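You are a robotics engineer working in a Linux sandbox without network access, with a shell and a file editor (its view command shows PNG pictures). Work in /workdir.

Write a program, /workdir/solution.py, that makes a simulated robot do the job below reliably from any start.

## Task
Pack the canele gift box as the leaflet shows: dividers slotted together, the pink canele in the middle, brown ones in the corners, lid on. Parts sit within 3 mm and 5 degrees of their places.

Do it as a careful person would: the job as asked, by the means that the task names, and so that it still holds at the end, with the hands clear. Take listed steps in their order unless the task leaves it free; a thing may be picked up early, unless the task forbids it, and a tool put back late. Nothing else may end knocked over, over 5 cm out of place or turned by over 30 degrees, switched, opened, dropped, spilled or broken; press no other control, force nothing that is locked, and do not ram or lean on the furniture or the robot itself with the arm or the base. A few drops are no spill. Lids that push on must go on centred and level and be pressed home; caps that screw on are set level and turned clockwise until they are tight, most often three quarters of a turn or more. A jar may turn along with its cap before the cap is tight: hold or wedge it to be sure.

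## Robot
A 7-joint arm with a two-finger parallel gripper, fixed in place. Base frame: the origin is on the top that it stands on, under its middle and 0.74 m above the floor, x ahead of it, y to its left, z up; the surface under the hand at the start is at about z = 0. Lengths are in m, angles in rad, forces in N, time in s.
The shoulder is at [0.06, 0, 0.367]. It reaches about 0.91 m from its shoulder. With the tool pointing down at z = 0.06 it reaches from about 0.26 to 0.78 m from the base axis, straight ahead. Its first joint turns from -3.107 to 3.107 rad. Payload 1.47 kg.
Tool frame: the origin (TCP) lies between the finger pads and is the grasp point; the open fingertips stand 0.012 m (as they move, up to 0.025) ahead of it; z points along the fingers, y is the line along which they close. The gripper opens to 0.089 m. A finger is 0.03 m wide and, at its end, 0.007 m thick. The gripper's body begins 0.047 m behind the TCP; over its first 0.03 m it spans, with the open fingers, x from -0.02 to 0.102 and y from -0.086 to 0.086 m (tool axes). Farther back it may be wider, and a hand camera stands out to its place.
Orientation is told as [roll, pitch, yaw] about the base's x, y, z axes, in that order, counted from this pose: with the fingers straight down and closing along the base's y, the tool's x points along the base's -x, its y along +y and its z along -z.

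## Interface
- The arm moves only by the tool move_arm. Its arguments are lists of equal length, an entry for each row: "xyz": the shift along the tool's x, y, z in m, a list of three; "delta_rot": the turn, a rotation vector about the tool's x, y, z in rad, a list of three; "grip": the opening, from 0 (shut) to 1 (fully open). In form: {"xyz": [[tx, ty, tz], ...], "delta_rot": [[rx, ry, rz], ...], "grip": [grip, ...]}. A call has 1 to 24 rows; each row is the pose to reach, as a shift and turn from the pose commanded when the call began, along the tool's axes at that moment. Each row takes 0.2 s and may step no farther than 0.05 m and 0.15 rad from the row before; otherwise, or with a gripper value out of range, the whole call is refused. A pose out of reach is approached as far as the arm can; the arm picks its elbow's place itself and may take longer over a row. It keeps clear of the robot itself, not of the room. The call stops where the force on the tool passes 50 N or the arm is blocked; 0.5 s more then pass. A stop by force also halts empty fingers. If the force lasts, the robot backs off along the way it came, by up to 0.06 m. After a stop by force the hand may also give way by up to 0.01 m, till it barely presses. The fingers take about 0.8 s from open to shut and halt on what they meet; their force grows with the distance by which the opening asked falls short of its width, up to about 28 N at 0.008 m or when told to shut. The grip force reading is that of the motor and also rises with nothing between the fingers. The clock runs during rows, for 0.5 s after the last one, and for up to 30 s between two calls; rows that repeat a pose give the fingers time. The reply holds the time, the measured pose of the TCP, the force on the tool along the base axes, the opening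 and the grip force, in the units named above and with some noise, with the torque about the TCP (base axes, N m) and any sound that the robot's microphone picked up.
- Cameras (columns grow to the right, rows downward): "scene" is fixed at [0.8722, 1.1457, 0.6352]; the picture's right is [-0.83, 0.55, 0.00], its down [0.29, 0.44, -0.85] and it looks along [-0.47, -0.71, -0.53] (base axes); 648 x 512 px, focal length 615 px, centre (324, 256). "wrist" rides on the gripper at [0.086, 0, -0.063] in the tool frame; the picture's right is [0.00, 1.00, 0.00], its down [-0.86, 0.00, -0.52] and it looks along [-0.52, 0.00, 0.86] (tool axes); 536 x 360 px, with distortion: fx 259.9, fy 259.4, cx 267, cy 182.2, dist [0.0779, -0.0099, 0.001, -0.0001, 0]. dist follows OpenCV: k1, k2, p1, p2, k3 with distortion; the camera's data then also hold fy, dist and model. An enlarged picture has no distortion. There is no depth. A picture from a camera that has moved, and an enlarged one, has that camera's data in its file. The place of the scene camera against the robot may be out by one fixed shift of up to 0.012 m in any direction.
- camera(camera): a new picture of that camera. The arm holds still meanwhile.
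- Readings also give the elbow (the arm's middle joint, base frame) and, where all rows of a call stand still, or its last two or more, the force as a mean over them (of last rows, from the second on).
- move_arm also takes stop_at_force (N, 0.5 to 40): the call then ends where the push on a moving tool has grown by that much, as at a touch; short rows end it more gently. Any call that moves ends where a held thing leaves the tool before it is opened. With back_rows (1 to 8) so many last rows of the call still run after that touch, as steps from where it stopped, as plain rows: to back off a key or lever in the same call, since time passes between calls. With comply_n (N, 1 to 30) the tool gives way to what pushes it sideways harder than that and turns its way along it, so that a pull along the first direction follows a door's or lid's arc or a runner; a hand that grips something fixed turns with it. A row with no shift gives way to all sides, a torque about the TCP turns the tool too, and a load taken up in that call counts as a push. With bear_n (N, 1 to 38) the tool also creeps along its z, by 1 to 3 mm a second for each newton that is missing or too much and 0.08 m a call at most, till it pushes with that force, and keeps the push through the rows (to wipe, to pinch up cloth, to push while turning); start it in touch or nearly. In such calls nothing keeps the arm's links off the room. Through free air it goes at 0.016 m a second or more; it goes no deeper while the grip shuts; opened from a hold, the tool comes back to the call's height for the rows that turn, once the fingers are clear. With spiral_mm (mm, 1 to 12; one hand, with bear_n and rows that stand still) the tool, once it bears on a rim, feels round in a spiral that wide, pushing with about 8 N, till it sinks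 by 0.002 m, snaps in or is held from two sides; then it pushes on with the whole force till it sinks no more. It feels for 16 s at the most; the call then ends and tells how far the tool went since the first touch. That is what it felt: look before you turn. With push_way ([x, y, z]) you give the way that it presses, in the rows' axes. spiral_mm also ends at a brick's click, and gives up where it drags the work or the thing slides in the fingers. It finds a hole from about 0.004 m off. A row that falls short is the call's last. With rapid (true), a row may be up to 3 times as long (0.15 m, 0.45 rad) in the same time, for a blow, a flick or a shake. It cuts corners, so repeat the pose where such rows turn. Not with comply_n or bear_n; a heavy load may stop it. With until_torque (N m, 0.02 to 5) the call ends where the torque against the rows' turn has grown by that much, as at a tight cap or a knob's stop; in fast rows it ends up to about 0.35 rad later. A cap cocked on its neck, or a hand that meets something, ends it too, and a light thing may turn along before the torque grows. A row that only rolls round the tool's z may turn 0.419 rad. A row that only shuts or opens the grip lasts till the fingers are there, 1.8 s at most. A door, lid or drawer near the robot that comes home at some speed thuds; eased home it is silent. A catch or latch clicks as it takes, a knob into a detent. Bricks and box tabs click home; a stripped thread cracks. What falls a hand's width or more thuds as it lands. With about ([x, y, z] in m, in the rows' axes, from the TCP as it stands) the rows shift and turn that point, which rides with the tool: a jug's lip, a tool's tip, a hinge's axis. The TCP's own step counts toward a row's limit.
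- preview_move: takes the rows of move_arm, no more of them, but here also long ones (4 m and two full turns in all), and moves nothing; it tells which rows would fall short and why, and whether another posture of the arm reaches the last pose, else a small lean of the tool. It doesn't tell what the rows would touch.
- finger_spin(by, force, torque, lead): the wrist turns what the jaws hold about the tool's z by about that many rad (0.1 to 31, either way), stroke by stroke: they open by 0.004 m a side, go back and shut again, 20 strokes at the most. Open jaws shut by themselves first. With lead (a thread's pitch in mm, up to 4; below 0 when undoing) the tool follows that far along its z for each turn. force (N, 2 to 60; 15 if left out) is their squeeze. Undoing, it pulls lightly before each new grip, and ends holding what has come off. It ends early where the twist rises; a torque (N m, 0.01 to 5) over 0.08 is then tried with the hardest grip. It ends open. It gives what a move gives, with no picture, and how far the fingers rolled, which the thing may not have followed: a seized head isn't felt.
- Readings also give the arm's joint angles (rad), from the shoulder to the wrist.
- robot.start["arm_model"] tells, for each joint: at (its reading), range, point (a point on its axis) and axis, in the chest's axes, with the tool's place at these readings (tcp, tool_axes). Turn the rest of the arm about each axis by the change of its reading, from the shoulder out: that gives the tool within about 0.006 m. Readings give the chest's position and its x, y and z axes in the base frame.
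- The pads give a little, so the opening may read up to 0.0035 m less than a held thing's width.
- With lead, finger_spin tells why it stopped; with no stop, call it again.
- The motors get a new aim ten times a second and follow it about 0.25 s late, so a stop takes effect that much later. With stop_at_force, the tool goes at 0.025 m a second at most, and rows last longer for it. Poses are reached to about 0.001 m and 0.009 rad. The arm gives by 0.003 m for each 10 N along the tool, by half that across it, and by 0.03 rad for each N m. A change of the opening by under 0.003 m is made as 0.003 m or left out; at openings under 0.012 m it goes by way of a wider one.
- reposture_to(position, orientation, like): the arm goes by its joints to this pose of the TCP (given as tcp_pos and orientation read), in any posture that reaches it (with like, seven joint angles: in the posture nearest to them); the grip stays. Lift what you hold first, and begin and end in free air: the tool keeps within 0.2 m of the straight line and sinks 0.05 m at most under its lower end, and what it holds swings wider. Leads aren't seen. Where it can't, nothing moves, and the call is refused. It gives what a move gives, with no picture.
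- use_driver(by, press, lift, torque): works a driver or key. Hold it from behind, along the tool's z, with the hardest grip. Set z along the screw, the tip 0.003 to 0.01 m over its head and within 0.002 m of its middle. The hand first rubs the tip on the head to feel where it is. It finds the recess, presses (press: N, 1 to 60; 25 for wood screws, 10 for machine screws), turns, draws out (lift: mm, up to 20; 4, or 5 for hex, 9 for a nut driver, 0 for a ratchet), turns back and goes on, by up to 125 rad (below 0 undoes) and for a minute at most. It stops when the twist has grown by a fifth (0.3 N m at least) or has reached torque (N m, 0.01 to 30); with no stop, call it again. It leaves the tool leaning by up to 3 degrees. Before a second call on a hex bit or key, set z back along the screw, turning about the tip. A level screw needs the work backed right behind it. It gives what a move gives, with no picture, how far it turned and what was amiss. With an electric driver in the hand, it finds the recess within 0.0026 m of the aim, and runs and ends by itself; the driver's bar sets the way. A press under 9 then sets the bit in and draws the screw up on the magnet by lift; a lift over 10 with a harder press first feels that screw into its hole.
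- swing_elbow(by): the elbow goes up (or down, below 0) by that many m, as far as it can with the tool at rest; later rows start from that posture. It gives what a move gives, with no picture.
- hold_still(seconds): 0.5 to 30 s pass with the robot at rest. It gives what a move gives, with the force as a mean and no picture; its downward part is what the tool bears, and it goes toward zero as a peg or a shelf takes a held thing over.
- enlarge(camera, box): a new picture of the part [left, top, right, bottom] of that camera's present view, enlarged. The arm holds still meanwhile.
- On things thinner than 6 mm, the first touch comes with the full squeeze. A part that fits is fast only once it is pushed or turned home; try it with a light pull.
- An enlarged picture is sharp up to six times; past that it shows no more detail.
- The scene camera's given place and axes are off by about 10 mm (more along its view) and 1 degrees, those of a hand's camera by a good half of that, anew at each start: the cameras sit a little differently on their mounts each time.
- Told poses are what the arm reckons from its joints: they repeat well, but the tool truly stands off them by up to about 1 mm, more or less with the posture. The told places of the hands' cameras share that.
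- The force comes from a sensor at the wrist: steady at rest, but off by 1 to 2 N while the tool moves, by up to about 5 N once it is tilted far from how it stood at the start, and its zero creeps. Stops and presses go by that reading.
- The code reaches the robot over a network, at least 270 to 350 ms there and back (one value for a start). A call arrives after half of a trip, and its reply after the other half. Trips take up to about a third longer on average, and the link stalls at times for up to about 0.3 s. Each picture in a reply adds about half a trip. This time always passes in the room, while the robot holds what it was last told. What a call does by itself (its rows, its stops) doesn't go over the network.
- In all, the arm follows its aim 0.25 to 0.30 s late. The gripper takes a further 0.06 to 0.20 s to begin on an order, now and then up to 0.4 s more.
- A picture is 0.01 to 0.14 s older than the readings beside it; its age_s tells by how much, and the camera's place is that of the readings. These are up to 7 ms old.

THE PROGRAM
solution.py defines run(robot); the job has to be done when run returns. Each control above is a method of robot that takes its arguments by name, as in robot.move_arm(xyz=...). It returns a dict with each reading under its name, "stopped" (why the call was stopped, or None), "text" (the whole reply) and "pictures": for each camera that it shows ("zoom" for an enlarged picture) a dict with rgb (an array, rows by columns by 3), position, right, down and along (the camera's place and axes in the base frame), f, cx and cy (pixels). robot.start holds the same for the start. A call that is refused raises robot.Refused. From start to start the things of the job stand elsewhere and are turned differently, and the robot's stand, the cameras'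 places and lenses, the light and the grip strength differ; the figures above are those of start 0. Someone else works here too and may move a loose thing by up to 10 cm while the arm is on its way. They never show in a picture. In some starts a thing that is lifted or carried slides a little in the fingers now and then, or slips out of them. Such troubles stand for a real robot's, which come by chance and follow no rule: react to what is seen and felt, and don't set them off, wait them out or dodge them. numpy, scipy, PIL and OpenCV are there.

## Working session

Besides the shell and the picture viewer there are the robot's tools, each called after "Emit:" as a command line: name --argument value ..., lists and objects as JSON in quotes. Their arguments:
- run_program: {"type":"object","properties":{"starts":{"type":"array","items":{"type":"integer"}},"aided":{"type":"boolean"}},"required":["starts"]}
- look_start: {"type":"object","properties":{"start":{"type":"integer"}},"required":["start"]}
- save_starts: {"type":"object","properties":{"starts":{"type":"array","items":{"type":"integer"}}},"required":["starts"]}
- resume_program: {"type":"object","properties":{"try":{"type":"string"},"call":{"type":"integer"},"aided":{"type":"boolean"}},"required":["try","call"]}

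Start 0 reads:
clock: 0.0
tcp_pos: [0.2565, 0.2817, 0.2685]
orientation: [0.0, 0.0, 0.0]
force: [0.0, 0.0, 0.0]
torque: [0.0, 0.0, 0.0]
grip_width: 0.0888
grip_force: 0.0
joint angles: [0.833, -0.358, 0.124, 2.573, 0.056, 0.925, -2.225]
elbow: [0.019, -0.035, 0.66]
chest position: [0.0001, 0.0, 0.3669]
chest axes: [[1.0, 0.0004, 0.0], [-0.0004, 1.0, 0.0], [0.0, 0.0, 1.0]]
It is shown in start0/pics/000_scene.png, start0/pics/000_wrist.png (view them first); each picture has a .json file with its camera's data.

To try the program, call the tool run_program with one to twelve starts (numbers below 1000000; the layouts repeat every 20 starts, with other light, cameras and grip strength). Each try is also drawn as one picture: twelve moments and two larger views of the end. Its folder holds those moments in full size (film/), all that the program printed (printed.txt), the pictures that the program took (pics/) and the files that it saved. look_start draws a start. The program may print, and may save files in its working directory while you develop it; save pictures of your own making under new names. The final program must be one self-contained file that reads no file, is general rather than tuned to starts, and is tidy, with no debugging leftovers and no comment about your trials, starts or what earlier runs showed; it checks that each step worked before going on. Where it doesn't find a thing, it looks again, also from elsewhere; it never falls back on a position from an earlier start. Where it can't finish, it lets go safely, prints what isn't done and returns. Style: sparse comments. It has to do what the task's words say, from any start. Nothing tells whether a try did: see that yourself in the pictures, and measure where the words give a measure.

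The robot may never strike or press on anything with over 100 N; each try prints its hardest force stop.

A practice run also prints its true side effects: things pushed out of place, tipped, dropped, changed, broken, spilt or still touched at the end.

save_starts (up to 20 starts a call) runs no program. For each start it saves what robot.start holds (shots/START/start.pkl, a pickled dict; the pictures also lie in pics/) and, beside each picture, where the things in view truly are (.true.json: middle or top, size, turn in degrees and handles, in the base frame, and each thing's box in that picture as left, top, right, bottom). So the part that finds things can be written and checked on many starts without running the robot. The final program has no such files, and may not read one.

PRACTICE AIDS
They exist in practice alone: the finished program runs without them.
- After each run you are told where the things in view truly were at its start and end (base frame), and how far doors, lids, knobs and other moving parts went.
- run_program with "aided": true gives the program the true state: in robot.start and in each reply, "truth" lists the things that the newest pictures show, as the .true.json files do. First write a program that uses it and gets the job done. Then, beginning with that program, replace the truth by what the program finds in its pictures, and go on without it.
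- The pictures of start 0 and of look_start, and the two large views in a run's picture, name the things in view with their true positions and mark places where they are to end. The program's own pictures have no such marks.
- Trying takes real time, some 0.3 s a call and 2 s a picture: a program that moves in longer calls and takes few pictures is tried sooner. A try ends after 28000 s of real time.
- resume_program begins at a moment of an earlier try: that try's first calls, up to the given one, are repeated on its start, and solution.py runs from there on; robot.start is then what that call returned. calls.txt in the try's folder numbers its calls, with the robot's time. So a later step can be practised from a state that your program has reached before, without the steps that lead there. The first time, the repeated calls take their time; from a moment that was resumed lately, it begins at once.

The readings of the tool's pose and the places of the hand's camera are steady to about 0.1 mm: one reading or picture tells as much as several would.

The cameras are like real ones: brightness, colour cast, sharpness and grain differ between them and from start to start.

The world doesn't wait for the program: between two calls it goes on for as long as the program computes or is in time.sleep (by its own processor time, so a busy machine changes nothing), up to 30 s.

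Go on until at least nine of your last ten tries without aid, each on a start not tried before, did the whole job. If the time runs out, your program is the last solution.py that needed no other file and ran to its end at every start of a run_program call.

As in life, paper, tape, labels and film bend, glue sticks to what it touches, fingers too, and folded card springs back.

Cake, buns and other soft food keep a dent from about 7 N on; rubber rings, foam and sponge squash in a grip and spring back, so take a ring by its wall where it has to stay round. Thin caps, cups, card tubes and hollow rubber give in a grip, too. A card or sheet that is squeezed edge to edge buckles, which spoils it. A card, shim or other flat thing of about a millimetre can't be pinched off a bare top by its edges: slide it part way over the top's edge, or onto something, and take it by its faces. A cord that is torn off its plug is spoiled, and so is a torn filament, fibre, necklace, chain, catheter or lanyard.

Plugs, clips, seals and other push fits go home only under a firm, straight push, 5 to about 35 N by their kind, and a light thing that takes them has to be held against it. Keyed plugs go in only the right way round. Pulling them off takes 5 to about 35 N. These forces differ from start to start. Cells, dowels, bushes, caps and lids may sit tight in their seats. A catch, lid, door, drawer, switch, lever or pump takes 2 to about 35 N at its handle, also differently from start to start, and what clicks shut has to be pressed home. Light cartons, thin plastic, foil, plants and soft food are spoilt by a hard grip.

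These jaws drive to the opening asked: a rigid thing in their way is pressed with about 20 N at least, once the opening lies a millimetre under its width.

```bash
cd /workdir && ls -laR . | head -50 && cat start0/pics/*.json; nproc; free -g; python3 -c "import cv2, numpy, scipy; print(cv2.__version__, numpy.__version__, scipy.__version__)"; python3 --version
```

```text
.:
total 16
drwxr-xr-x  4 agent agent 4096 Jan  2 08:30 .
drwxr-xr-x 22 root  root  4096 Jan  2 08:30 ..
drwxr-xr-x  2 agent agent 4096 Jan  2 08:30 pics
drwxr-xr-x  3 agent agent 4096 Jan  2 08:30 start0

./pics:
total 8
drwxr-xr-x 2 agent agent 4096 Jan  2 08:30 .
drwxr-xr-x 4 agent agent 4096 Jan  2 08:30 ..

./start0:
total 12
drwxr-xr-x 3 agent agent 4096 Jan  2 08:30 .
drwxr-xr-x 4 agent agent 4096 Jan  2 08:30 ..
drwxr-xr-x 2 agent agent 4096 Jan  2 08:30 pics

./start0/pics:
total 900
drwxr-xr-x 2 agent agent   4096 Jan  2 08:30 .
drwxr-xr-x 3 agent agent   4096 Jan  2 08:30 ..
-rw-r--r-- 1 agent agent    197 Jan  1  1970 000_scene.json
-rw-r--r-- 1 agent agent 609239 Jan  1  1970 000_scene.png
-rw-r--r-- 1 agent agent    273 Jan  1  1970 000_wrist.json
-rw-r--r-- 1 agent agent 293880 Jan  1  1970 000_wrist.png
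{"position": [0.8722, 1.1457, 0.6352], "right": [-0.8323, 0.5543, 0.0], "down": [0.2935, 0.4408, -0.8483], "along": [-0.4702, -0.706, -0.5296], "f": 614.6, "cx": 324.0, "cy": 256.0, "age_s": 0.121}{"position": [0.1705, 0.2818, 0.3313], "right": [-0.0004, 1.0, 0.0009], "down": [0.8553, -0.0002, 0.5182], "along": [0.5182, 0.001, -0.8553], "f": 259.9, "cx": 267.0, "cy": 182.2, "fy": 259.4, "dist": [0.0779, -0.0099, 0.001, -0.0001, 0], "model": "radial", "age_s": 0.141}2
               total        used        free      shared  buff/cache   available
Mem:               3           0           3           0           0           3
Swap:              0           0           0
4.12.0 2.3.5 1.16.1
Python 3.13.15
```

View /workdir/start0/pics/000_scene.png

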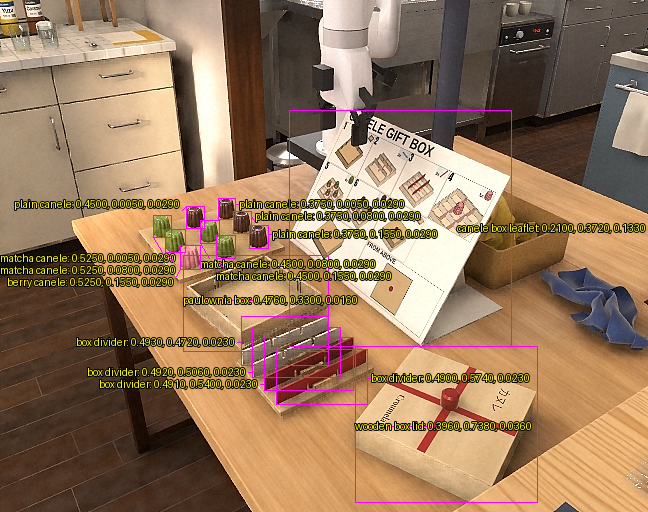

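View /workdir/start0/pics/000_wrist.png

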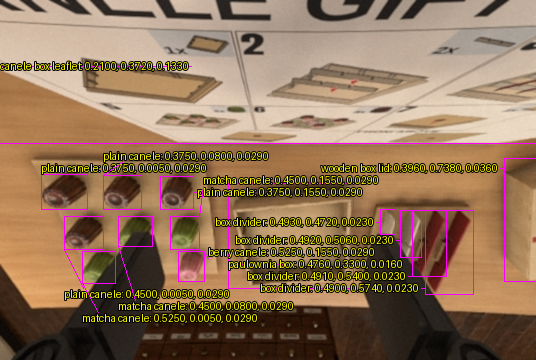

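Emit:
save_starts --starts '[0,1,2,3,4,5,6,7,8,9]'

```text
shots/0: start.pkl, pics/000_scene.true.json, pics/000_wrist.true.json
shots/1: start.pkl, pics/000_scene.true.json, pics/000_wrist.true.json
shots/2: start.pkl, pics/000_scene.true.json, pics/000_wrist.true.json
shots/3: start.pkl, pics/000_scene.true.json, pics/000_wrist.true.json
shots/4: start.pkl, pics/000_scene.true.json, pics/000_wrist.true.json
shots/5: start.pkl, pics/000_scene.true.json, pics/000_wrist.true.json
shots/6: start.pkl, pics/000_scene.true.json, pics/000_wrist.true.json
shots/7: start.pkl, pics/000_scene.true.json, pics/000_wrist.true.json
shots/8: start.pkl, pics/000_scene.true.json, pics/000_wrist.true.json
shots/9: start.pkl, pics/000_scene.true.json, pics/000_wrist.true.json
```

```bash
cd /workdir && ls -R shots/0; cat shots/0/pics/000_scene.true.json; python3 -c "
import pickle
d=pickle.load(open('shots/0/start.pkl','rb'))
for k,v in d.items():
    if k=='pictures':
        for c,p in v.items():
            print(c,{a:(b.shape if a=='rgb' else b) for a,b in p.items()})
    else: print(k,repr(v))
"
```

```text
shots/0:
pics
start.pkl

shots/0/pics:
000_scene.json
000_scene.png
000_scene.true.json
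000_wrist.json
000_wrist.png
000_wrist.true.json
{"time_s": 0.0, "things": [{"name": "paulownia box", "centre": [0.476, 0.33, 0.016], "size": [0.186, 0.186, 0.032], "yaw": 98.0, "tilt": 0, "foot_top_z": [0.0, 0.032], "box": [183, 255, 328, 351]}, {"name": "box divider", "centre": [0.493, 0.472, 0.023], "size": [0.161, 0.003, 0.026], "yaw": -178.0, "tilt": 0, "foot_top_z": [0.01, 0.036], "box": [241, 316, 328, 365]}, {"name": "box divider", "centre": [0.492, 0.506, 0.023], "size": [0.161, 0.003, 0.026], "yaw": -178.0, "tilt": 0, "foot_top_z": [0.01, 0.036], "box": [252, 327, 340, 377]}, {"name": "box divider", "centre": [0.491, 0.54, 0.023], "size": [0.161, 0.003, 0.026], "yaw": -178.0, "tilt": 0, "foot_top_z": [0.01, 0.036], "box": [264, 337, 353, 390]}, {"name": "box divider", "centre": [0.49, 0.574, 0.023], "size": [0.161, 0.003, 0.026], "yaw": -178.0, "tilt": 0, "foot_top_z": [0.01, 0.036], "box": [276, 349, 367, 404]}, {"name": "plain canele", "centre": [0.375, 0.005, 0.029], "size": [0.037, 0.037, 0.037], "yaw": 90.0, "tilt": 0, "foot_top_z": [0.01, 0.047], "box": [218, 198, 235, 219]}, {"name": "plain canele", "centre": [0.375, 0.08, 0.029], "size": [0.037, 0.037, 0.037], "yaw": 107.0, "tilt": 0, "foot_top_z": [0.01, 0.047], "box": [233, 211, 251, 233]}, {"name": "plain canele", "centre": [0.375, 0.155, 0.029], "size": [0.037, 0.037, 0.037], "yaw": 124.0, "tilt": 0, "foot_top_z": [0.01, 0.047], "box": [249, 225, 268, 248]}, {"name": "plain canele", "centre": [0.45, 0.005, 0.029], "size": [0.037, 0.037, 0.037], "yaw": 141.0, "tilt": 0, "foot_top_z": [0.01, 0.047], "box": [186, 206, 204, 228]}, {"name": "matcha canele", "centre": [0.45, 0.08, 0.029], "size": [0.037, 0.037, 0.037], "yaw": 158.0, "tilt": 0, "foot_top_z": [0.01, 0.047], "box": [200, 220, 219, 243]}, {"name":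 "matcha canele", "centre": [0.45, 0.155, 0.029], "size": [0.037, 0.037, 0.037], "yaw": 175.0, "tilt": 0, "foot_top_z": [0.01, 0.047], "box": [216, 235, 235, 258]}, {"name": "matcha canele", "centre": [0.525, 0.005, 0.029], "size": [0.037, 0.037, 0.037], "yaw": -168.0, "tilt": 0, "foot_top_z": [0.01, 0.047], "box": [153, 215, 171, 237]}, {"name": "matcha canele", "centre": [0.525, 0.08, 0.029], "size": [0.037, 0.037, 0.037], "yaw": -151.0, "tilt": 0, "foot_top_z": [0.01, 0.047], "box": [165, 229, 185, 252]}, {"name": "berry canele", "centre": [0.525, 0.155, 0.029], "size": [0.037, 0.037, 0.037], "yaw": -134.0, "tilt": 0, "foot_top_z": [0.01, 0.047], "box": [180, 245, 200, 269]}, {"name": "wooden box lid", "centre": [0.396, 0.738, 0.036], "size": [0.184, 0.184, 0.071], "yaw": 25.0, "tilt": 0, "foot_top_z": [0.0, 0.071], "box": [355, 346, 537, 502]}, {"name": "canele box leaflet", "centre": [0.21, 0.372, 0.133], "size": [0.42, 0.193, 0.265], "yaw": 90.0, "tilt": 0, "foot_top_z": [0.0, 0.265], "box": [289, 110, 511, 346]}]}stopped None
text 'clock: 0.0\ntcp_pos: [0.2565, 0.2817, 0.2685]\norientation: [0.0, 0.0, 0.0]\nforce: [0.0, 0.0, 0.0]\ntorque: [0.0, 0.0, 0.0]\ngrip_width: 0.0888\ngrip_force: 0.0\njoint angles: [0.833, -0.358, 0.124, 2.573, 0.056, 0.925, -2.225]\nelbow: [0.019, -0.035, 0.66]\nchest position: [0.0001, 0.0, 0.3669]\nchest axes: [[1.0, 0.0004, 0.0], [-0.0004, 1.0, 0.0], [0.0, 0.0, 1.0]]'
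clock 0.0
tcp_pos [0.2565, 0.2817, 0.2685]
orientation [0.0, 0.0, 0.0]
force [0.0, 0.0, 0.0]
torque [0.0, 0.0, 0.0]
grip_width 0.0888
grip_force 0.0
joint angles [0.833, -0.358, 0.124, 2.573, 0.056, 0.925, -2.225]
elbow [0.019, -0.035, 0.66]
chest position [0.0001, 0.0, 0.3669]
chest axes [[1.0, 0.0004, 0.0], [-0.0004, 1.0, 0.0], [0.0, 0.0, 1.0]]
scene {'position': array([0.8722, 1.1457, 0.6352]), 'right': array([-0.8323,  0.5543,  0.    ]), 'down': array([ 0.2935,  0.4408, -0.8483]), 'along': array([-0.4702, -0.706 , -0.5296]), 'f': 614.6, 'cx': 324.0, 'cy': 256.0, 'age_s': 0.121, 'rgb': (512, 648, 3)}
wrist {'position': array([0.1705, 0.2818, 0.3313]), 'right': array([-4.e-04,  1.e+00,  9.e-04]), 'down': array([ 8.553e-01, -2.000e-04,  5.182e-01]), 'along': array([ 0.5182,  0.001 , -0.8553]), 'f': 259.9, 'cx': 267.0, 'cy': 182.2, 'fy': 259.4, 'dist': array([ 0.0779, -0.0099,  0.001 , -0.0001,  0.    ]), 'model': 'radial', 'age_s': 0.141, 'rgb': (360, 536, 3)}
arm_model {'at': [0.8327, -0.35744, 0.12479, 2.57227, 0.05533, 0.92468, -2.22512], 'range': [[-3.05433, 3.05433], [-2.02458, 2.05949], [-3.05433, 3.05433], [-0.05236, 3.15905], [-3.05433, 3.05433], [-1.65806, 3.10669], [-3.05433, 3.05433]], 'point': [[0.06, 0.0, 0.0], [0.06, 0.0, 0.0], [-0.009, -0.0758, 0.2745], [0.019, -0.0353, 0.2927], [0.2104, 0.2213, 0.1484], [0.2104, 0.2213, 0.1484], [0.2566, 0.2816, 0.0514]], 'axis': [[0.0, 0.0, 1.0], [-0.7397, 0.6729, 0.0], [-0.2354, -0.2588, 0.9368], [-0.8124, 0.5815, -0.0435], [0.4859, 0.6338, -0.6019], [-0.7934, 0.6087, 0.0006], [-0.0003, 0.0005, -1.0]], 'slides': [False, False, False, False, False, False, False], 'tcp': [0.2566, 0.2817, -0.0984], 'tool_axes': [[-1.0, 0.0001, 0.0003], [0.0001, 1.0, 0.0005], [-0.0003, 0.0005, -1.0]]}
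```

Emit:
save_starts --starts '[10,11,12,13]'

```text
shots/10: start.pkl, pics/000_scene.true.json, pics/000_wrist.true.json
shots/11: start.pkl, pics/000_scene.true.json, pics/000_wrist.true.json
shots/12: start.pkl, pics/000_scene.true.json, pics/000_wrist.true.json
shots/13: start.pkl, pics/000_scene.true.json, pics/000_wrist.true.json
```

```bash
cd /workdir && python3 -c "
import pickle,json,cv2,numpy as np
for s in range(10):
    d=pickle.load(open(f'shots/{s}/start.pkl','rb'))
    print('==',s,d['tcp_pos'],d['orientation'],d['joint angles'],d['pictures']['scene']['position'],d['pictures']['scene']['f'],d['pictures']['wrist']['f'],d['pictures']['wrist']['dist'], d['pictures']['scene']['rgb'].shape,d['pictures']['wrist']['rgb'].shape)
    t=json.load(open(f'shots/{s}/pics/000_scene.true.json'))
    for th in t['things']:
        print('   ',th['name'],th['centre'],th['size'],th['yaw'],th['foot_top_z'])
ims=[cv2.imread(f'shots/{s}/pics/000_scene.png') for s in range(10)]
cv2.imwrite('m1.png',np.vstack([np.hstack(ims[0:3]),np.hstack(ims[3:6])]))
cv2.imwrite('m2.png',np.vstack([np.hstack(ims[6:8]),np.hstack(ims[8:10])]))
"
```

```text
== 0 [0.2565, 0.2817, 0.2685] [0.0, 0.0, 0.0] [0.833, -0.358, 0.124, 2.573, 0.056, 0.925, -2.225] [0.8722 1.1457 0.6352] 614.6 259.9 [ 0.0779 -0.0099  0.001  -0.0001  0.    ] (512, 648, 3) (360, 536, 3)
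    paulownia box [0.476, 0.33, 0.016] [0.186, 0.186, 0.032] 98.0 [0.0, 0.032]
    box divider [0.493, 0.472, 0.023] [0.161, 0.003, 0.026] -178.0 [0.01, 0.036]
    box divider [0.492, 0.506, 0.023] [0.161, 0.003, 0.026] -178.0 [0.01, 0.036]
    box divider [0.491, 0.54, 0.023] [0.161, 0.003, 0.026] -178.0 [0.01, 0.036]
    box divider [0.49, 0.574, 0.023] [0.161, 0.003, 0.026] -178.0 [0.01, 0.036]
    plain canele [0.375, 0.005, 0.029] [0.037, 0.037, 0.037] 90.0 [0.01, 0.047]
    plain canele [0.375, 0.08, 0.029] [0.037, 0.037, 0.037] 107.0 [0.01, 0.047]
    plain canele [0.375, 0.155, 0.029] [0.037, 0.037, 0.037] 124.0 [0.01, 0.047]
    plain canele [0.45, 0.005, 0.029] [0.037, 0.037, 0.037] 141.0 [0.01, 0.047]
    matcha canele [0.45, 0.08, 0.029] [0.037, 0.037, 0.037] 158.0 [0.01, 0.047]
    matcha canele [0.45, 0.155, 0.029] [0.037, 0.037, 0.037] 175.0 [0.01, 0.047]
    matcha canele [0.525, 0.005, 0.029] [0.037, 0.037, 0.037] -168.0 [0.01, 0.047]
    matcha canele [0.525, 0.08, 0.029] [0.037, 0.037, 0.037] -151.0 [0.01, 0.047]
    berry canele [0.525, 0.155, 0.029] [0.037, 0.037, 0.037] -134.0 [0.01, 0.047]
    wooden box lid [0.396, 0.738, 0.036] [0.184, 0.184, 0.071] 25.0 [0.0, 0.071]
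    canele box leaflet [0.21, 0.372, 0.133] [0.42, 0.193, 0.265] 90.0 [0.0, 0.265]
== 1 [0.2024, 0.3072, 0.3037] [0.0, 0.0, 0.0] [1.014, -0.426, 0.113, 2.52, 0.054, 1.045, -2.053] [ 0.8966 -0.0999  0.6967] 670.9 259.9 [ 0.0779 -0.0099  0.001  -0.0001  0.    ] (512, 648, 3) (360, 536, 3)
    paulownia box [0.405, 0.373, 0.016] [0.186, 0.186, 0.032] 83.0 [0.0, 0.032]
    box divider [0.414, 0.524, 0.023] [0.161, 0.003, 0.026] -174.0 [0.01, 0.036]
    box divider [0.41, 0.557, 0.023] [0.161, 0.003, 0.026] -174.0 [0.01, 0.036]
    box divider [0.407, 0.591, 0.023] [0.161, 0.003, 0.026] -174.0 [0.01, 0.036]
    box divider [0.403, 0.625, 0.023] [0.161, 0.003, 0.026] -174.0 [0.01, 0.036]
    plain canele [0.33, 0.045, 0.029] [0.037, 0.037, 0.037] 21.0 [0.01, 0.047]
    plain canele [0.325, 0.13, 0.029] [0.037, 0.037, 0.037] 107.0 [0.01, 0.047]
    plain canele [0.325, 0.205, 0.029] [0.037, 0.037, 0.037] 124.0 [0.01, 0.047]
    plain canele [0.4, 0.055, 0.029] [0.037, 0.037, 0.037] 141.0 [0.01, 0.047]
    matcha canele [0.4, 0.13, 0.029] [0.037, 0.037, 0.037] 158.0 [0.01, 0.047]
    matcha canele [0.4, 0.205, 0.029] [0.037, 0.037, 0.037] 175.0 [0.01, 0.047]
    matcha canele [0.475, 0.055, 0.029] [0.037, 0.037, 0.037] -168.0 [0.01, 0.047]
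    matcha canele [0.475, 0.13, 0.029] [0.037, 0.037, 0.037] -151.0 [0.01, 0.047]
    berry canele [0.475, 0.205, 0.029] [0.037, 0.037, 0.037] -134.0 [0.01, 0.047]
    wooden box lid [0.396, 0.768, 0.036] [0.184, 0.184, 0.071] 178.0 [0.0, 0.071]
    canele box leaflet [0.158, 0.382, 0.133] [0.42, 0.193, 0.265] 89.0 [0.0, 0.265]
== 2 [0.4757, 0.2433, 0.2491] [0.0, -0.002, 0.0] [0.126, 0.141, 0.415, 2.119, -0.073, 0.892, -2.559] [0.8119 1.1487 0.7058] 600.6 259.9 [ 0.0779 -0.0099  0.001  -0.0001  0.    ] (512, 648, 3) (360, 536, 3)
    paulownia box [0.405, 0.371, 0.016] [0.186, 0.186, 0.032] 90.0 [0.0, 0.032]
    box divider [0.42, 0.529, 0.023] [0.161, 0.003, 0.026] -178.0 [0.01, 0.036]
    box divider [0.419, 0.563, 0.023] [0.161, 0.003, 0.026] -178.0 [0.01, 0.036]
    box divider [0.418, 0.597, 0.023] [0.161, 0.003, 0.026] -178.0 [0.01, 0.036]
    box divider [0.417, 0.631, 0.023] [0.161, 0.003, 0.026] -178.0 [0.01, 0.036]
    plain canele [0.325, 0.055, 0.029] [0.037, 0.037, 0.037] 90.0 [0.01, 0.047]
    plain canele [0.325, 0.13, 0.029] [0.037, 0.037, 0.037] 107.0 [0.01, 0.047]
    plain canele [0.325, 0.205, 0.029] [0.037, 0.037, 0.037] 124.0 [0.01, 0.047]
    plain canele [0.4, 0.055, 0.029] [0.037, 0.037, 0.037] 141.0 [0.01, 0.047]
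    matcha canele [0.4, 0.13, 0.029] [0.037, 0.037, 0.037] 158.0 [0.01, 0.047]
    matcha canele [0.4, 0.205, 0.029] [0.037, 0.037, 0.037] 175.0 [0.01, 0.047]
    matcha canele [0.443, -0.017, 0.019] [0.037, 0.037, 0.037] -98.0 [0.0, 0.037]
    matcha canele [0.475, 0.13, 0.029] [0.037, 0.037, 0.037] -151.0 [0.01, 0.047]
    berry canele [0.475, 0.205, 0.029] [0.037, 0.037, 0.037] -134.0 [0.01, 0.047]
    wooden box lid [0.312, 0.791, 0.036] [0.184, 0.184, 0.071] -15.0 [0.0, 0.071]
    canele board [0.4, 0.13, 0.005] [0.23, 0.23, 0.01] 90.0 [0.0, 0.01]
== 3 [0.0644, 0.3887, 0.3195] [0.0, 0.0, 0.002] [1.443, -0.262, 0.108, 2.335, 0.031, 1.068, -1.609] [ 0.8712 -0.1462  0.6589] 579.6 259.9 [ 0.0779 -0.0099  0.001  -0.0001  0.    ] (512, 648, 3) (360, 536, 3)
    paulownia box [0.392, 0.363, 0.016] [0.186, 0.186, 0.032] 92.0 [0.0, 0.032]
    box divider [0.4, 0.524, 0.023] [0.161, 0.003, 0.026] -180.0 [0.01, 0.036]
    box divider [0.4, 0.558, 0.023] [0.161, 0.003, 0.026] -180.0 [0.01, 0.036]
    box divider [0.4, 0.592, 0.023] [0.161, 0.003, 0.026] -180.0 [0.01, 0.036]
    box divider [0.4, 0.626, 0.023] [0.161, 0.003, 0.026] -180.0 [0.01, 0.036]
    plain canele [0.325, 0.055, 0.029] [0.037, 0.037, 0.037] 90.0 [0.01, 0.047]
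    plain canele [0.325, 0.13, 0.029] [0.037, 0.037, 0.037] 107.0 [0.01, 0.047]
    plain canele [0.325, 0.205, 0.029] [0.037, 0.037, 0.037] 124.0 [0.01, 0.047]
    plain canele [0.4, 0.055, 0.029] [0.037, 0.037, 0.037] 141.0 [0.01, 0.047]
    matcha canele [0.4, 0.13, 0.029] [0.037, 0.037, 0.037] 158.0 [0.01, 0.047]
    matcha canele [0.4, 0.205, 0.029] [0.037, 0.037, 0.037] 175.0 [0.01, 0.047]
    matcha canele [0.467, 0.019, 0.029] [0.037, 0.037, 0.037] 25.0 [0.01, 0.047]
    matcha canele [0.475, 0.13, 0.029] [0.037, 0.037, 0.037] -151.0 [0.01, 0.047]
    berry canele [0.475, 0.205, 0.029] [0.037, 0.037, 0.037] -134.0 [0.01, 0.047]
    wooden box lid [0.351, 0.786, 0.036] [0.184, 0.184, 0.071] -166.0 [0.0, 0.071]
    canele box leaflet [0.157, 0.421, 0.133] [0.42, 0.193, 0.265] 90.0 [0.0, 0.265]
== 4 [0.462, -0.0191, 0.2883] [0.0, 0.0, 0.002] [1.306, -0.586, -1.215, 2.311, -0.609, 1.14, -2.702] [ 1.0437 -0.389   1.0941] 703.4 259.9 [ 0.0779 -0.0099  0.001  -0.0001  0.    ] (512, 648, 3) (360, 536, 3)
    paulownia box [0.483, 0.333, 0.016] [0.186, 0.186, 0.032] 82.0 [0.0, 0.032]
    box divider [0.45, 0.474, 0.023] [0.161, 0.003, 0.026] -180.0 [0.01, 0.036]
    box divider [0.45, 0.508, 0.023] [0.161, 0.003, 0.026] -180.0 [0.01, 0.036]
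    box divider [0.45, 0.542, 0.023] [0.161, 0.003, 0.026] -180.0 [0.01, 0.036]
    box divider [0.45, 0.576, 0.023] [0.161, 0.003, 0.026] -180.0 [0.01, 0.036]
    plain canele [0.375, 0.005, 0.029] [0.037, 0.037, 0.037] 90.0 [0.01, 0.047]
    plain canele [0.375, 0.08, 0.029] [0.037, 0.037, 0.037] 107.0 [0.01, 0.047]
    plain canele [0.375, 0.155, 0.029] [0.037, 0.037, 0.037] 124.0 [0.01, 0.047]
    plain canele [0.45, 0.005, 0.029] [0.037, 0.037, 0.037] 141.0 [0.01, 0.047]
    matcha canele [0.45, 0.08, 0.029] [0.037, 0.037, 0.037] 158.0 [0.01, 0.047]
    matcha canele [0.45, 0.155, 0.029] [0.037, 0.037, 0.037] 175.0 [0.01, 0.047]
    matcha canele [0.49, -0.064, 0.019] [0.037, 0.037, 0.037] -32.0 [0.0, 0.037]
    matcha canele [0.525, 0.08, 0.029] [0.037, 0.037, 0.037] -151.0 [0.01, 0.047]
    berry canele [0.525, 0.155, 0.029] [0.037, 0.037, 0.037] -134.0 [0.01, 0.047]
    wooden box lid [0.359, 0.737, 0.036] [0.184, 0.184, 0.071] 91.0 [0.0, 0.071]
    canele board [0.45, 0.08, 0.005] [0.23, 0.23, 0.01] 90.0 [0.0, 0.01]
== 5 [0.247, 0.3888, 0.3337] [0.0, 0.0, 0.0] [1.018, -0.129, 0.099, 2.162, 0.014, 1.108, -2.032] [0.8262 0.8783 0.857 ] 591.2 259.9 [ 0.0779 -0.0099  0.001  -0.0001  0.    ] (512, 648, 3) (360, 536, 3)
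    paulownia box [0.364, 0.336, 0.016] [0.186, 0.186, 0.032] 99.0 [0.0, 0.032]
    box divider [0.35, 0.474, 0.023] [0.161, 0.003, 0.026] -180.0 [0.01, 0.036]
    box divider [0.35, 0.508, 0.023] [0.161, 0.003, 0.026] -180.0 [0.01, 0.036]
    box divider [0.35, 0.542, 0.023] [0.161, 0.003, 0.026] -180.0 [0.01, 0.036]
    box divider [0.35, 0.576, 0.023] [0.161, 0.003, 0.026] -180.0 [0.01, 0.036]
    plain canele [0.275, 0.005, 0.029] [0.037, 0.037, 0.037] 90.0 [0.01, 0.047]
    plain canele [0.275, 0.08, 0.029] [0.037, 0.037, 0.037] 107.0 [0.01, 0.047]
    plain canele [0.275, 0.155, 0.029] [0.037, 0.037, 0.037] 124.0 [0.01, 0.047]
    plain canele [0.35, 0.005, 0.029] [0.037, 0.037, 0.037] 141.0 [0.01, 0.047]
    matcha canele [0.35, 0.08, 0.029] [0.037, 0.037, 0.037] 158.0 [0.01, 0.047]
    matcha canele [0.356, 0.183, 0.029] [0.037, 0.037, 0.037] 40.0 [0.01, 0.047]
    matcha canele [0.419, -0.022, 0.029] [0.037, 0.037, 0.037] -79.0 [0.01, 0.047]
    matcha canele [0.425, 0.08, 0.029] [0.037, 0.037, 0.037] -151.0 [0.01, 0.047]
    berry canele [0.425, 0.155, 0.029] [0.037, 0.037, 0.037] -134.0 [0.01, 0.047]
    wooden box lid [0.315, 0.73, 0.036] [0.184, 0.184, 0.071] -77.0 [0.0, 0.071]
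    canele box leaflet [0.118, 0.38, 0.133] [0.42, 0.193, 0.265] 89.0 [0.0, 0.265]
== 6 [0.3741, -0.2584, 0.3359] [0.0, 0.0, -0.002] [-0.806, -0.215, 0.11, 2.243, 0.026, 1.112, 2.431] [-0.0607 -0.7623  0.868 ] 630.5 259.9 [ 0.0779 -0.0099  0.001  -0.0001  0.    ] (512, 648, 3) (360, 536, 3)
    paulownia box [0.368, -0.415, 0.016] [0.186, 0.186, 0.032] -1.0 [0.0, 0.032]
    box divider [0.524, -0.4, 0.023] [0.161, 0.003, 0.026] 90.0 [0.01, 0.036]
    box divider [0.558, -0.4, 0.023] [0.161, 0.003, 0.026] 90.0 [0.01, 0.036]
    box divider [0.592, -0.4, 0.023] [0.161, 0.003, 0.026] 90.0 [0.01, 0.036]
    box divider [0.626, -0.4, 0.023] [0.161, 0.003, 0.026] 90.0 [0.01, 0.036]
    plain canele [0.055, -0.325, 0.029] [0.037, 0.037, 0.037] 0.0 [0.01, 0.047]
    plain canele [0.13, -0.325, 0.029] [0.037, 0.037, 0.037] 17.0 [0.01, 0.047]
    plain canele [0.205, -0.325, 0.029] [0.037, 0.037, 0.037] 34.0 [0.01, 0.047]
    plain canele [0.055, -0.4, 0.029] [0.037, 0.037, 0.037] 51.0 [0.01, 0.047]
    matcha canele [0.13, -0.4, 0.029] [0.037, 0.037, 0.037] 68.0 [0.01, 0.047]
    matcha canele [0.205, -0.4, 0.029] [0.037, 0.037, 0.037] 85.0 [0.01, 0.047]
    matcha canele [0.055, -0.475, 0.029] [0.037, 0.037, 0.037] 102.0 [0.01, 0.047]
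    matcha canele [0.13, -0.475, 0.029] [0.037, 0.037, 0.037] 119.0 [0.01, 0.047]
    berry canele [0.205, -0.475, 0.029] [0.037, 0.037, 0.037] 136.0 [0.01, 0.047]
    wooden box lid [0.753, -0.341, 0.036] [0.184, 0.184, 0.071] -88.0 [0.0, 0.071]
    canele box leaflet [0.322, -0.159, 0.133] [0.42, 0.193, 0.265] -1.0 [0.0, 0.265]
== 7 [0.2905, 0.2121, 0.2633] [0.002, 0.0, -0.002] [0.771, -0.463, -0.03, 2.674, -0.014, 0.929, -2.386] [0.787  1.0422 0.7968] 585.8 259.9 [ 0.0779 -0.0099  0.001  -0.0001  0.    ] (512, 648, 3) (360, 536, 3)
    paulownia box [0.354, 0.384, 0.016] [0.186, 0.186, 0.032] 80.0 [0.0, 0.032]
    box divider [0.364, 0.526, 0.023] [0.161, 0.003, 0.026] -179.0 [0.01, 0.036]
    box divider [0.363, 0.56, 0.023] [0.161, 0.003, 0.026] -179.0 [0.01, 0.036]
    box divider [0.362, 0.594, 0.023] [0.161, 0.003, 0.026] -179.0 [0.01, 0.036]
    box divider [0.361, 0.628, 0.023] [0.161, 0.003, 0.026] -179.0 [0.01, 0.036]
    plain canele [0.275, 0.055, 0.029] [0.037, 0.037, 0.037] 90.0 [0.01, 0.047]
    plain canele [0.275, 0.13, 0.029] [0.037, 0.037, 0.037] 107.0 [0.01, 0.047]
    plain canele [0.275, 0.205, 0.029] [0.037, 0.037, 0.037] 124.0 [0.01, 0.047]
    plain canele [0.35, 0.055, 0.029] [0.037, 0.037, 0.037] 141.0 [0.01, 0.047]
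    matcha canele [0.35, 0.13, 0.029] [0.037, 0.037, 0.037] 158.0 [0.01, 0.047]
    matcha canele [0.35, 0.205, 0.029] [0.037, 0.037, 0.037] 175.0 [0.01, 0.047]
    matcha canele [0.425, 0.055, 0.029] [0.037, 0.037, 0.037] -168.0 [0.01, 0.047]
    matcha canele [0.425, 0.13, 0.029] [0.037, 0.037, 0.037] -151.0 [0.01, 0.047]
    berry canele [0.425, 0.205, 0.029] [0.037, 0.037, 0.037] -134.0 [0.01, 0.047]
    wooden box lid [0.274, 0.785, 0.036] [0.184, 0.184, 0.071] 22.0 [0.0, 0.071]
    canele board [0.35, 0.13, 0.005] [0.23, 0.23, 0.01] 90.0 [0.0, 0.01]
== 8 [0.4527, -0.0963, 0.3436] [0.0, 0.0, 0.0] [-1.761, -0.883, 1.152, 2.169, 0.789, 1.475, 2.241] [0.917  0.7467 0.9525] 589.8 259.9 [ 0.0779 -0.0099  0.001  -0.0001  0.    ] (512, 648, 3) (360, 536, 3)
    paulownia box [0.463, 0.316, 0.016] [0.186, 0.186, 0.032] 91.0 [0.0, 0.032]
    box divider [0.462, 0.474, 0.023] [0.161, 0.003, 0.026] 179.0 [0.01, 0.036]
    box divider [0.463, 0.508, 0.023] [0.161, 0.003, 0.026] 179.0 [0.01, 0.036]
    box divider [0.463, 0.542, 0.023] [0.161, 0.003, 0.026] 179.0 [0.01, 0.036]
    box divider [0.463, 0.576, 0.023] [0.161, 0.003, 0.026] 179.0 [0.01, 0.036]
    plain canele [0.375, 0.005, 0.029] [0.037, 0.037, 0.037] 90.0 [0.01, 0.047]
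    plain canele [0.375, 0.08, 0.029] [0.037, 0.037, 0.037] 107.0 [0.01, 0.047]
    plain canele [0.375, 0.155, 0.029] [0.037, 0.037, 0.037] 124.0 [0.01, 0.047]
    plain canele [0.45, 0.005, 0.029] [0.037, 0.037, 0.037] 141.0 [0.01, 0.047]
    matcha canele [0.45, 0.08, 0.029] [0.037, 0.037, 0.037] 158.0 [0.01, 0.047]
    matcha canele [0.46, 0.166, 0.029] [0.037, 0.037, 0.037] 45.0 [0.01, 0.047]
    matcha canele [0.525, 0.005, 0.029] [0.037, 0.037, 0.037] -168.0 [0.01, 0.047]
    matcha canele [0.525, 0.08, 0.029] [0.037, 0.037, 0.037] -151.0 [0.01, 0.047]
    berry canele [0.525, 0.155, 0.029] [0.037, 0.037, 0.037] -134.0 [0.01, 0.047]
    wooden box lid [0.409, 0.735, 0.036] [0.184, 0.184, 0.071] -174.0 [0.0, 0.071]
    canele board [0.45, 0.08, 0.005] [0.23, 0.23, 0.01] 90.0 [0.0, 0.01]
== 9 [0.3407, 0.1169, 0.2496] [0.0, 0.0, 0.002] [0.995, -0.564, -0.599, 2.71, -0.38, 0.948, -2.442] [0.8757 1.3299 0.8754] 703.4 259.9 [ 0.0779 -0.0099  0.001  -0.0001  0.    ] (512, 648, 3) (360, 536, 3)
    paulownia box [0.371, 0.325, 0.016] [0.186, 0.186, 0.032] 86.0 [0.0, 0.032]
    box divider [0.367, 0.477, 0.023] [0.161, 0.003, 0.026] -179.0 [0.01, 0.036]
    box divider [0.367, 0.511, 0.023] [0.161, 0.003, 0.026] -179.0 [0.01, 0.036]
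    box divider [0.366, 0.545, 0.023] [0.161, 0.003, 0.026] -179.0 [0.01, 0.036]
    box divider [0.365, 0.579, 0.023] [0.161, 0.003, 0.026] -179.0 [0.01, 0.036]
    plain canele [0.274, -0.015, 0.029] [0.037, 0.037, 0.037] 77.0 [0.01, 0.047]
    plain canele [0.275, 0.08, 0.029] [0.037, 0.037, 0.037] 107.0 [0.01, 0.047]
    plain canele [0.275, 0.155, 0.029] [0.037, 0.037, 0.037] 124.0 [0.01, 0.047]
    plain canele [0.35, 0.005, 0.029] [0.037, 0.037, 0.037] 141.0 [0.01, 0.047]
    matcha canele [0.35, 0.08, 0.029] [0.037, 0.037, 0.037] 158.0 [0.01, 0.047]
    matcha canele [0.35, 0.155, 0.029] [0.037, 0.037, 0.037] 175.0 [0.01, 0.047]
    matcha canele [0.425, 0.005, 0.029] [0.037, 0.037, 0.037] -168.0 [0.01, 0.047]
    matcha canele [0.425, 0.08, 0.029] [0.037, 0.037, 0.037] -151.0 [0.01, 0.047]
    berry canele [0.425, 0.155, 0.029] [0.037, 0.037, 0.037] -134.0 [0.01, 0.047]
    wooden box lid [0.441, 0.733, 0.036] [0.184, 0.184, 0.071] -87.0 [0.0, 0.071]
    canele board [0.35, 0.08, 0.005] [0.23, 0.23, 0.01] 90.0 [0.0, 0.01]
```

View /workdir/m1.png

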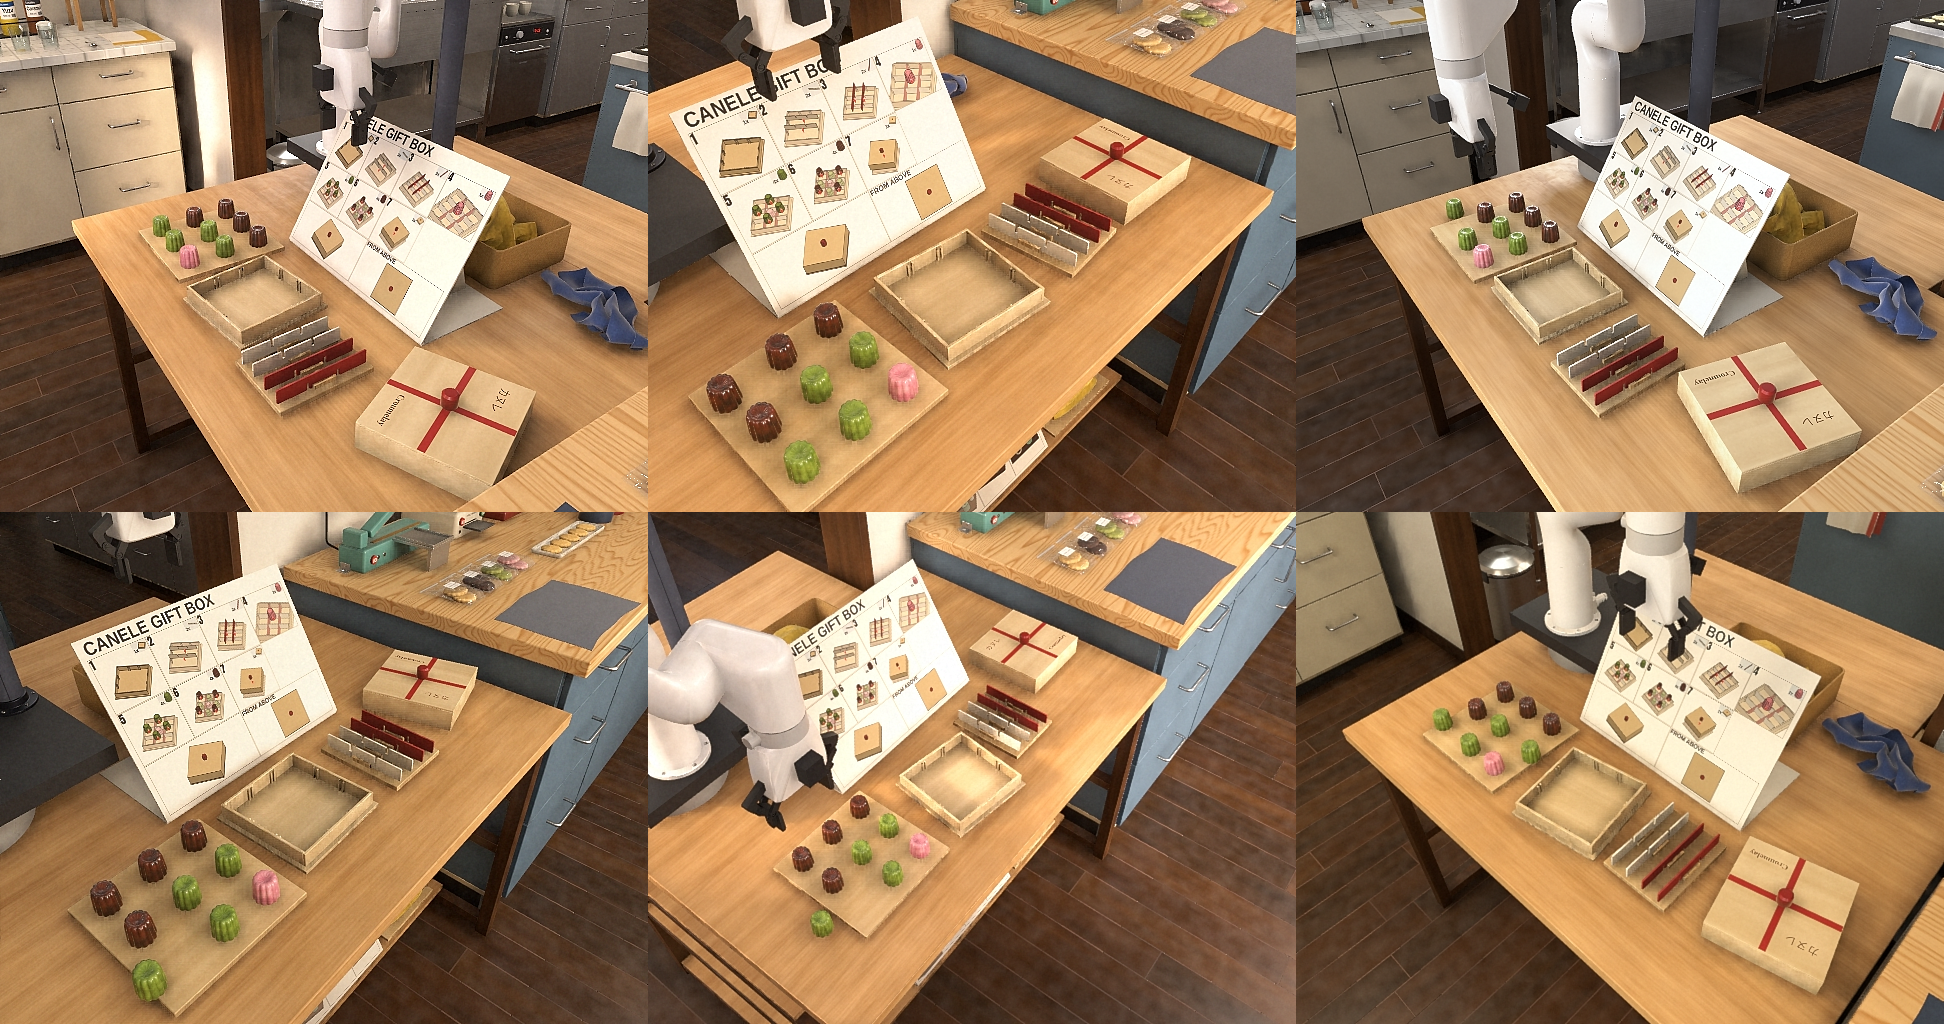

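View /workdir/m2.png

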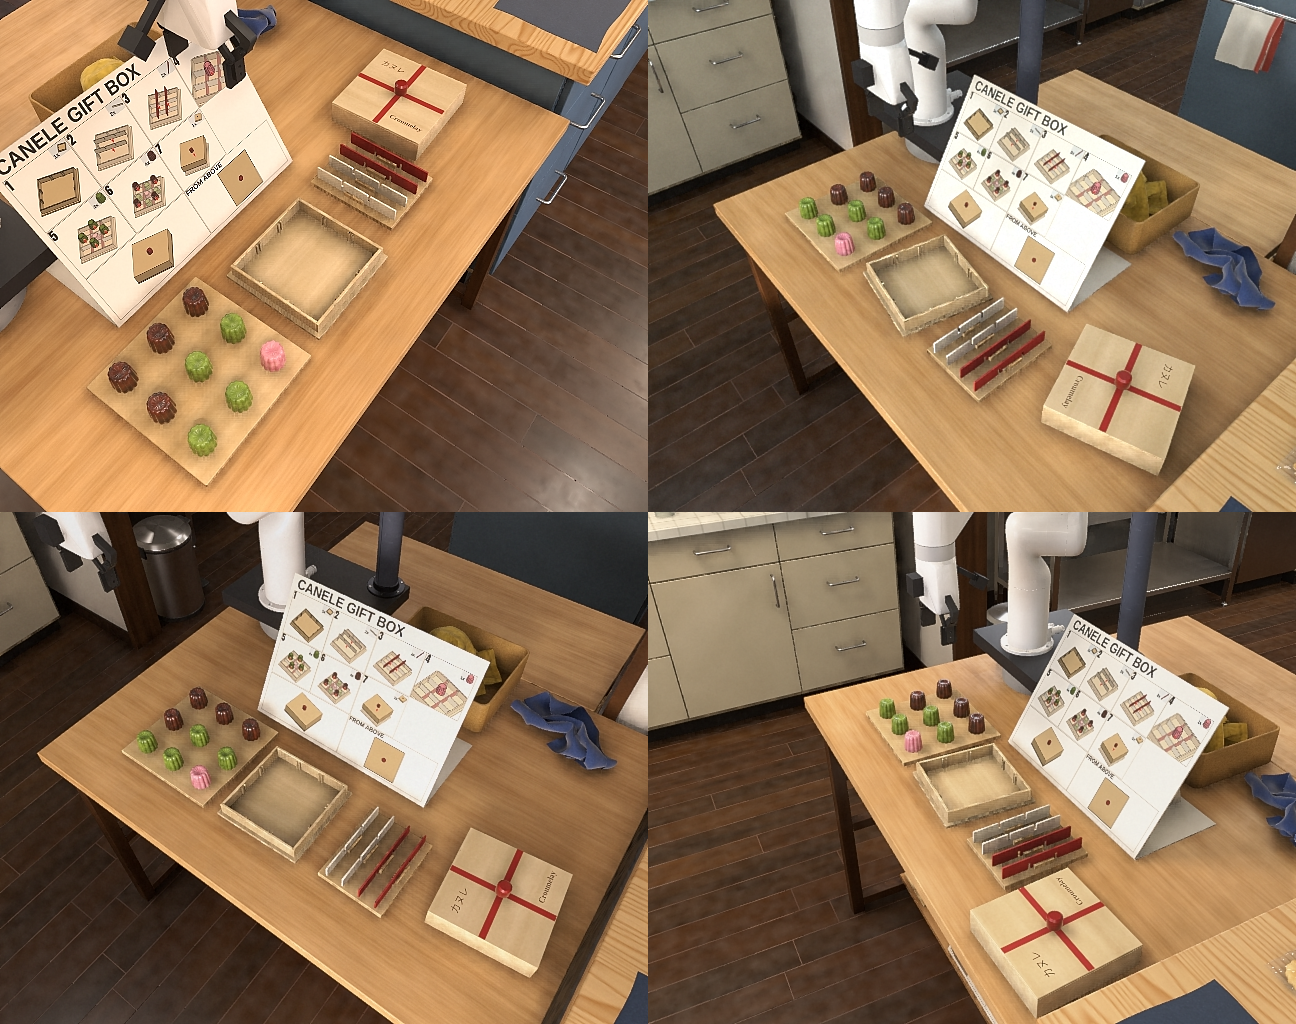

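Emit:
save_starts --starts '[14,15,16,17,18,19]'

```text
shots/14: start.pkl, pics/000_scene.true.json, pics/000_wrist.true.json
shots/15: start.pkl, pics/000_scene.true.json, pics/000_wrist.true.json
shots/16: start.pkl, pics/000_scene.true.json, pics/000_wrist.true.json
shots/17: start.pkl, pics/000_scene.true.json, pics/000_wrist.true.json
shots/18: start.pkl, pics/000_scene.true.json, pics/000_wrist.true.json
shots/19: start.pkl, pics/000_scene.true.json, pics/000_wrist.true.json
```

```bash
cd /workdir && cat > solution.py <<'EOF'
def run(robot):
    for box in ([0,10,340,320],[20,90,140,190],[110,60,230,160],[190,30,310,130],[50,160,170,260],[140,130,260,230],[110,190,330,300],[210,220,420,380],[330,170,480,290],[380,110,560,240],[30,290,310,510]):
        r = robot.enlarge(camera="scene", box=box)
        print(r["text"])
        p = r["pictures"]["zoom"]
        print({k:(v.shape if k=="rgb" else v) for k,v in p.items()})
EOF
```

```text
(no output)
```

Emit:
run_program --starts '[1]'

```text
start 1: the program ran to its end; ended at 7 s after 11 calls; force stops 0; side effects: none; picture: runs/004_start1/film.png
truly, at the start (base frame, m): paulownia box middle [0.405, 0.373, 0.016], turned 83.0 degrees; box divider middle [0.414, 0.524, 0.023], turned -174.0 degrees; box divider middle [0.41, 0.557, 0.023], turned -174.0 degrees; box divider middle [0.407, 0.591, 0.023], turned -174.0 degrees; box divider middle [0.403, 0.625, 0.023], turned -174.0 degrees; plain canele middle [0.33, 0.045, 0.029], turned 21.0 degrees; plain canele middle [0.325, 0.13, 0.029], turned 107.0 degrees; plain canele middle [0.325, 0.205, 0.029], turned 124.0 degrees; plain canele middle [0.4, 0.055, 0.029], turned 141.0 degrees; matcha canele middle [0.4, 0.13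, 0.029], turned 158.0 degrees; matcha canele middle [0.4, 0.205, 0.029], turned 175.0 degrees; matcha canele middle [0.475, 0.055, 0.029], turned -168.0 degrees; matcha canele middle [0.475, 0.13, 0.029], turned -151.0 degrees; berry canele middle [0.475, 0.205, 0.029], turned -134.0 degrees; wooden box lid middle [0.396, 0.768, 0.036], turned 178.0 degrees; canele box leaflet middle [0.158, 0.382, 0.133], turned 89.0 degrees
truly, at the end (base frame, m): paulownia box middle [0.405, 0.373, 0.016], turned 83.0 degrees; box divider middle [0.414, 0.524, 0.023], turned -174.0 degrees; box divider middle [0.41, 0.557, 0.023], turned -174.0 degrees; box divider middle [0.407, 0.591, 0.023], turned -174.0 degrees; box divider middle [0.403, 0.625, 0.023], turned -174.0 degrees; plain canele middle [0.33, 0.045, 0.029], turned 21.0 degrees; plain canele middle [0.325, 0.13, 0.029], turned 107.0 degrees; plain canele middle [0.325, 0.205, 0.029], turned 124.0 degrees; plain canele middle [0.4, 0.055, 0.029], turned 141.0 degrees; matcha canele middle [0.4, 0.13, 0.029], turned 158.0 degrees; matcha canele middle [0.4, 0.205, 0.029], turned 175.0 degrees; matcha canele middle [0.475, 0.055, 0.029], turned -168.0 degrees; matcha canele middle [0.475, 0.13, 0.029], turned -151.0 degrees; berry canele middle [0.475, 0.205, 0.029], turned -134.0 degrees; wooden box lid middle [0.396, 0.768, 0.036], turned 178.0 degrees; canele box leaflet middle [0.158, 0.382, 0.133], turned 89.0 degrees
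 3434.9, 'cx': 1112.5, 'cy': 1003.5, 'age_s': 0.079, 'rgb': (512, 648, 3)}
5.12 times; it has an f, cx and cy of its own
{'position': array([ 0.8966, -0.0999,  0.6967]), 'right': array([0.7172, 0.6969, 0.    ]), 'down': array([ 0.4716, -0.4853, -0.7363]), 'along': array([-0.5131,  0.528 , -0.6767]), 'f': 3434.9, 'cx': 702.9, 'cy': 1157.1, 'age_s': 0.056, 'rgb': (512, 648, 3)}
5.12 times; it has an f, cx and cy of its own
{'position': array([ 0.8966, -0.0999,  0.6967]), 'right': array([0.7172, 0.6969, 0.    ]), 'down': array([ 0.4716, -0.4853, -0.7363]), 'along': array([-0.5131,  0.528 , -0.6767]), 'f': 3434.9, 'cx': 1419.7, 'cy': 491.5, 'age_s': 0.08, 'rgb': (512, 648, 3)}
5.12 times; it has an f, cx and cy of its own
{'position': array([ 0.8966, -0.0999,  0.6967]), 'right': array([0.7172, 0.6969, 0.    ]), 'down': array([ 0.4716, -0.4853, -0.7363]), 'along': array([-0.5131,  0.528 , -0.6767]), 'f': 3434.9, 'cx': 958.9, 'cy': 645.1, 'age_s': 0.033, 'rgb': (512, 648, 3)}
2.95 times; it has an f, cx and cy of its own
{'position': array([ 0.8966, -0.0999,  0.6967]), 'right': array([0.7172, 0.6969, 0.    ]), 'down': array([ 0.4716, -0.4853, -0.7363]), 'along': array([-0.5131,  0.528 , -0.6767]), 'f': 1976.0, 'cx': 630.3, 'cy': 288.4, 'age_s': 0.06, 'rgb': (512, 648, 3)}
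3.09 times; it has an f, cx and cy of its own
{'position': array([ 0.8966, -0.0999,  0.6967]), 'right': array([0.7172, 0.6969, 0.    ]), 'down': array([ 0.4716, -0.4853, -0.7363]), 'along': array([-0.5131,  0.528 , -0.6767]), 'f': 2070.1, 'cx': 351.8, 'cy': 120.2, 'age_s': 0.081, 'rgb': (512, 648, 3)}
4.27 times; it has an f, cx and cy of its own
{'position': array([ 0.8966, -0.0999,  0.6967]), 'right': array([0.7172, 0.6969, 0.    ]), 'down': array([ 0.4716, -0.4853, -0.7363]), 'along': array([-0.5131,  0.528 , -0.6767]), 'f': 2862.4, 'cx': -21.6, 'cy': 366.9, 'age_s': 0.034, 'rgb': (512, 648, 3)}
3.60 times; it has an f, cx and cy of its own
{'position': array([ 0.8966, -0.0999,  0.6967]), 'right': array([0.7172, 0.6969, 0.    ]), 'down': array([ 0.4716, -0.4853, -0.7363]), 'along': array([-0.5131,  0.528 , -0.6767]), 'f': 2415.2, 'cx': -201.6, 'cy': 547.6, 'age_s': 0.098, 'rgb': (512, 648, 3)}
2.31 times; it has an f, cx and cy of its own
{'position': array([ 0.8966, -0.0999,  0.6967]), 'right': array([0.7172, 0.6969, 0.    ]), 'down': array([ 0.4716, -0.4853, -0.7363]), 'along': array([-0.5131,  0.528 , -0.6767]), 'f': 1552.6, 'cx': 680.4, 'cy': -77.3, 'age_s': 0.055, 'rgb': (512, 648, 3)}
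```

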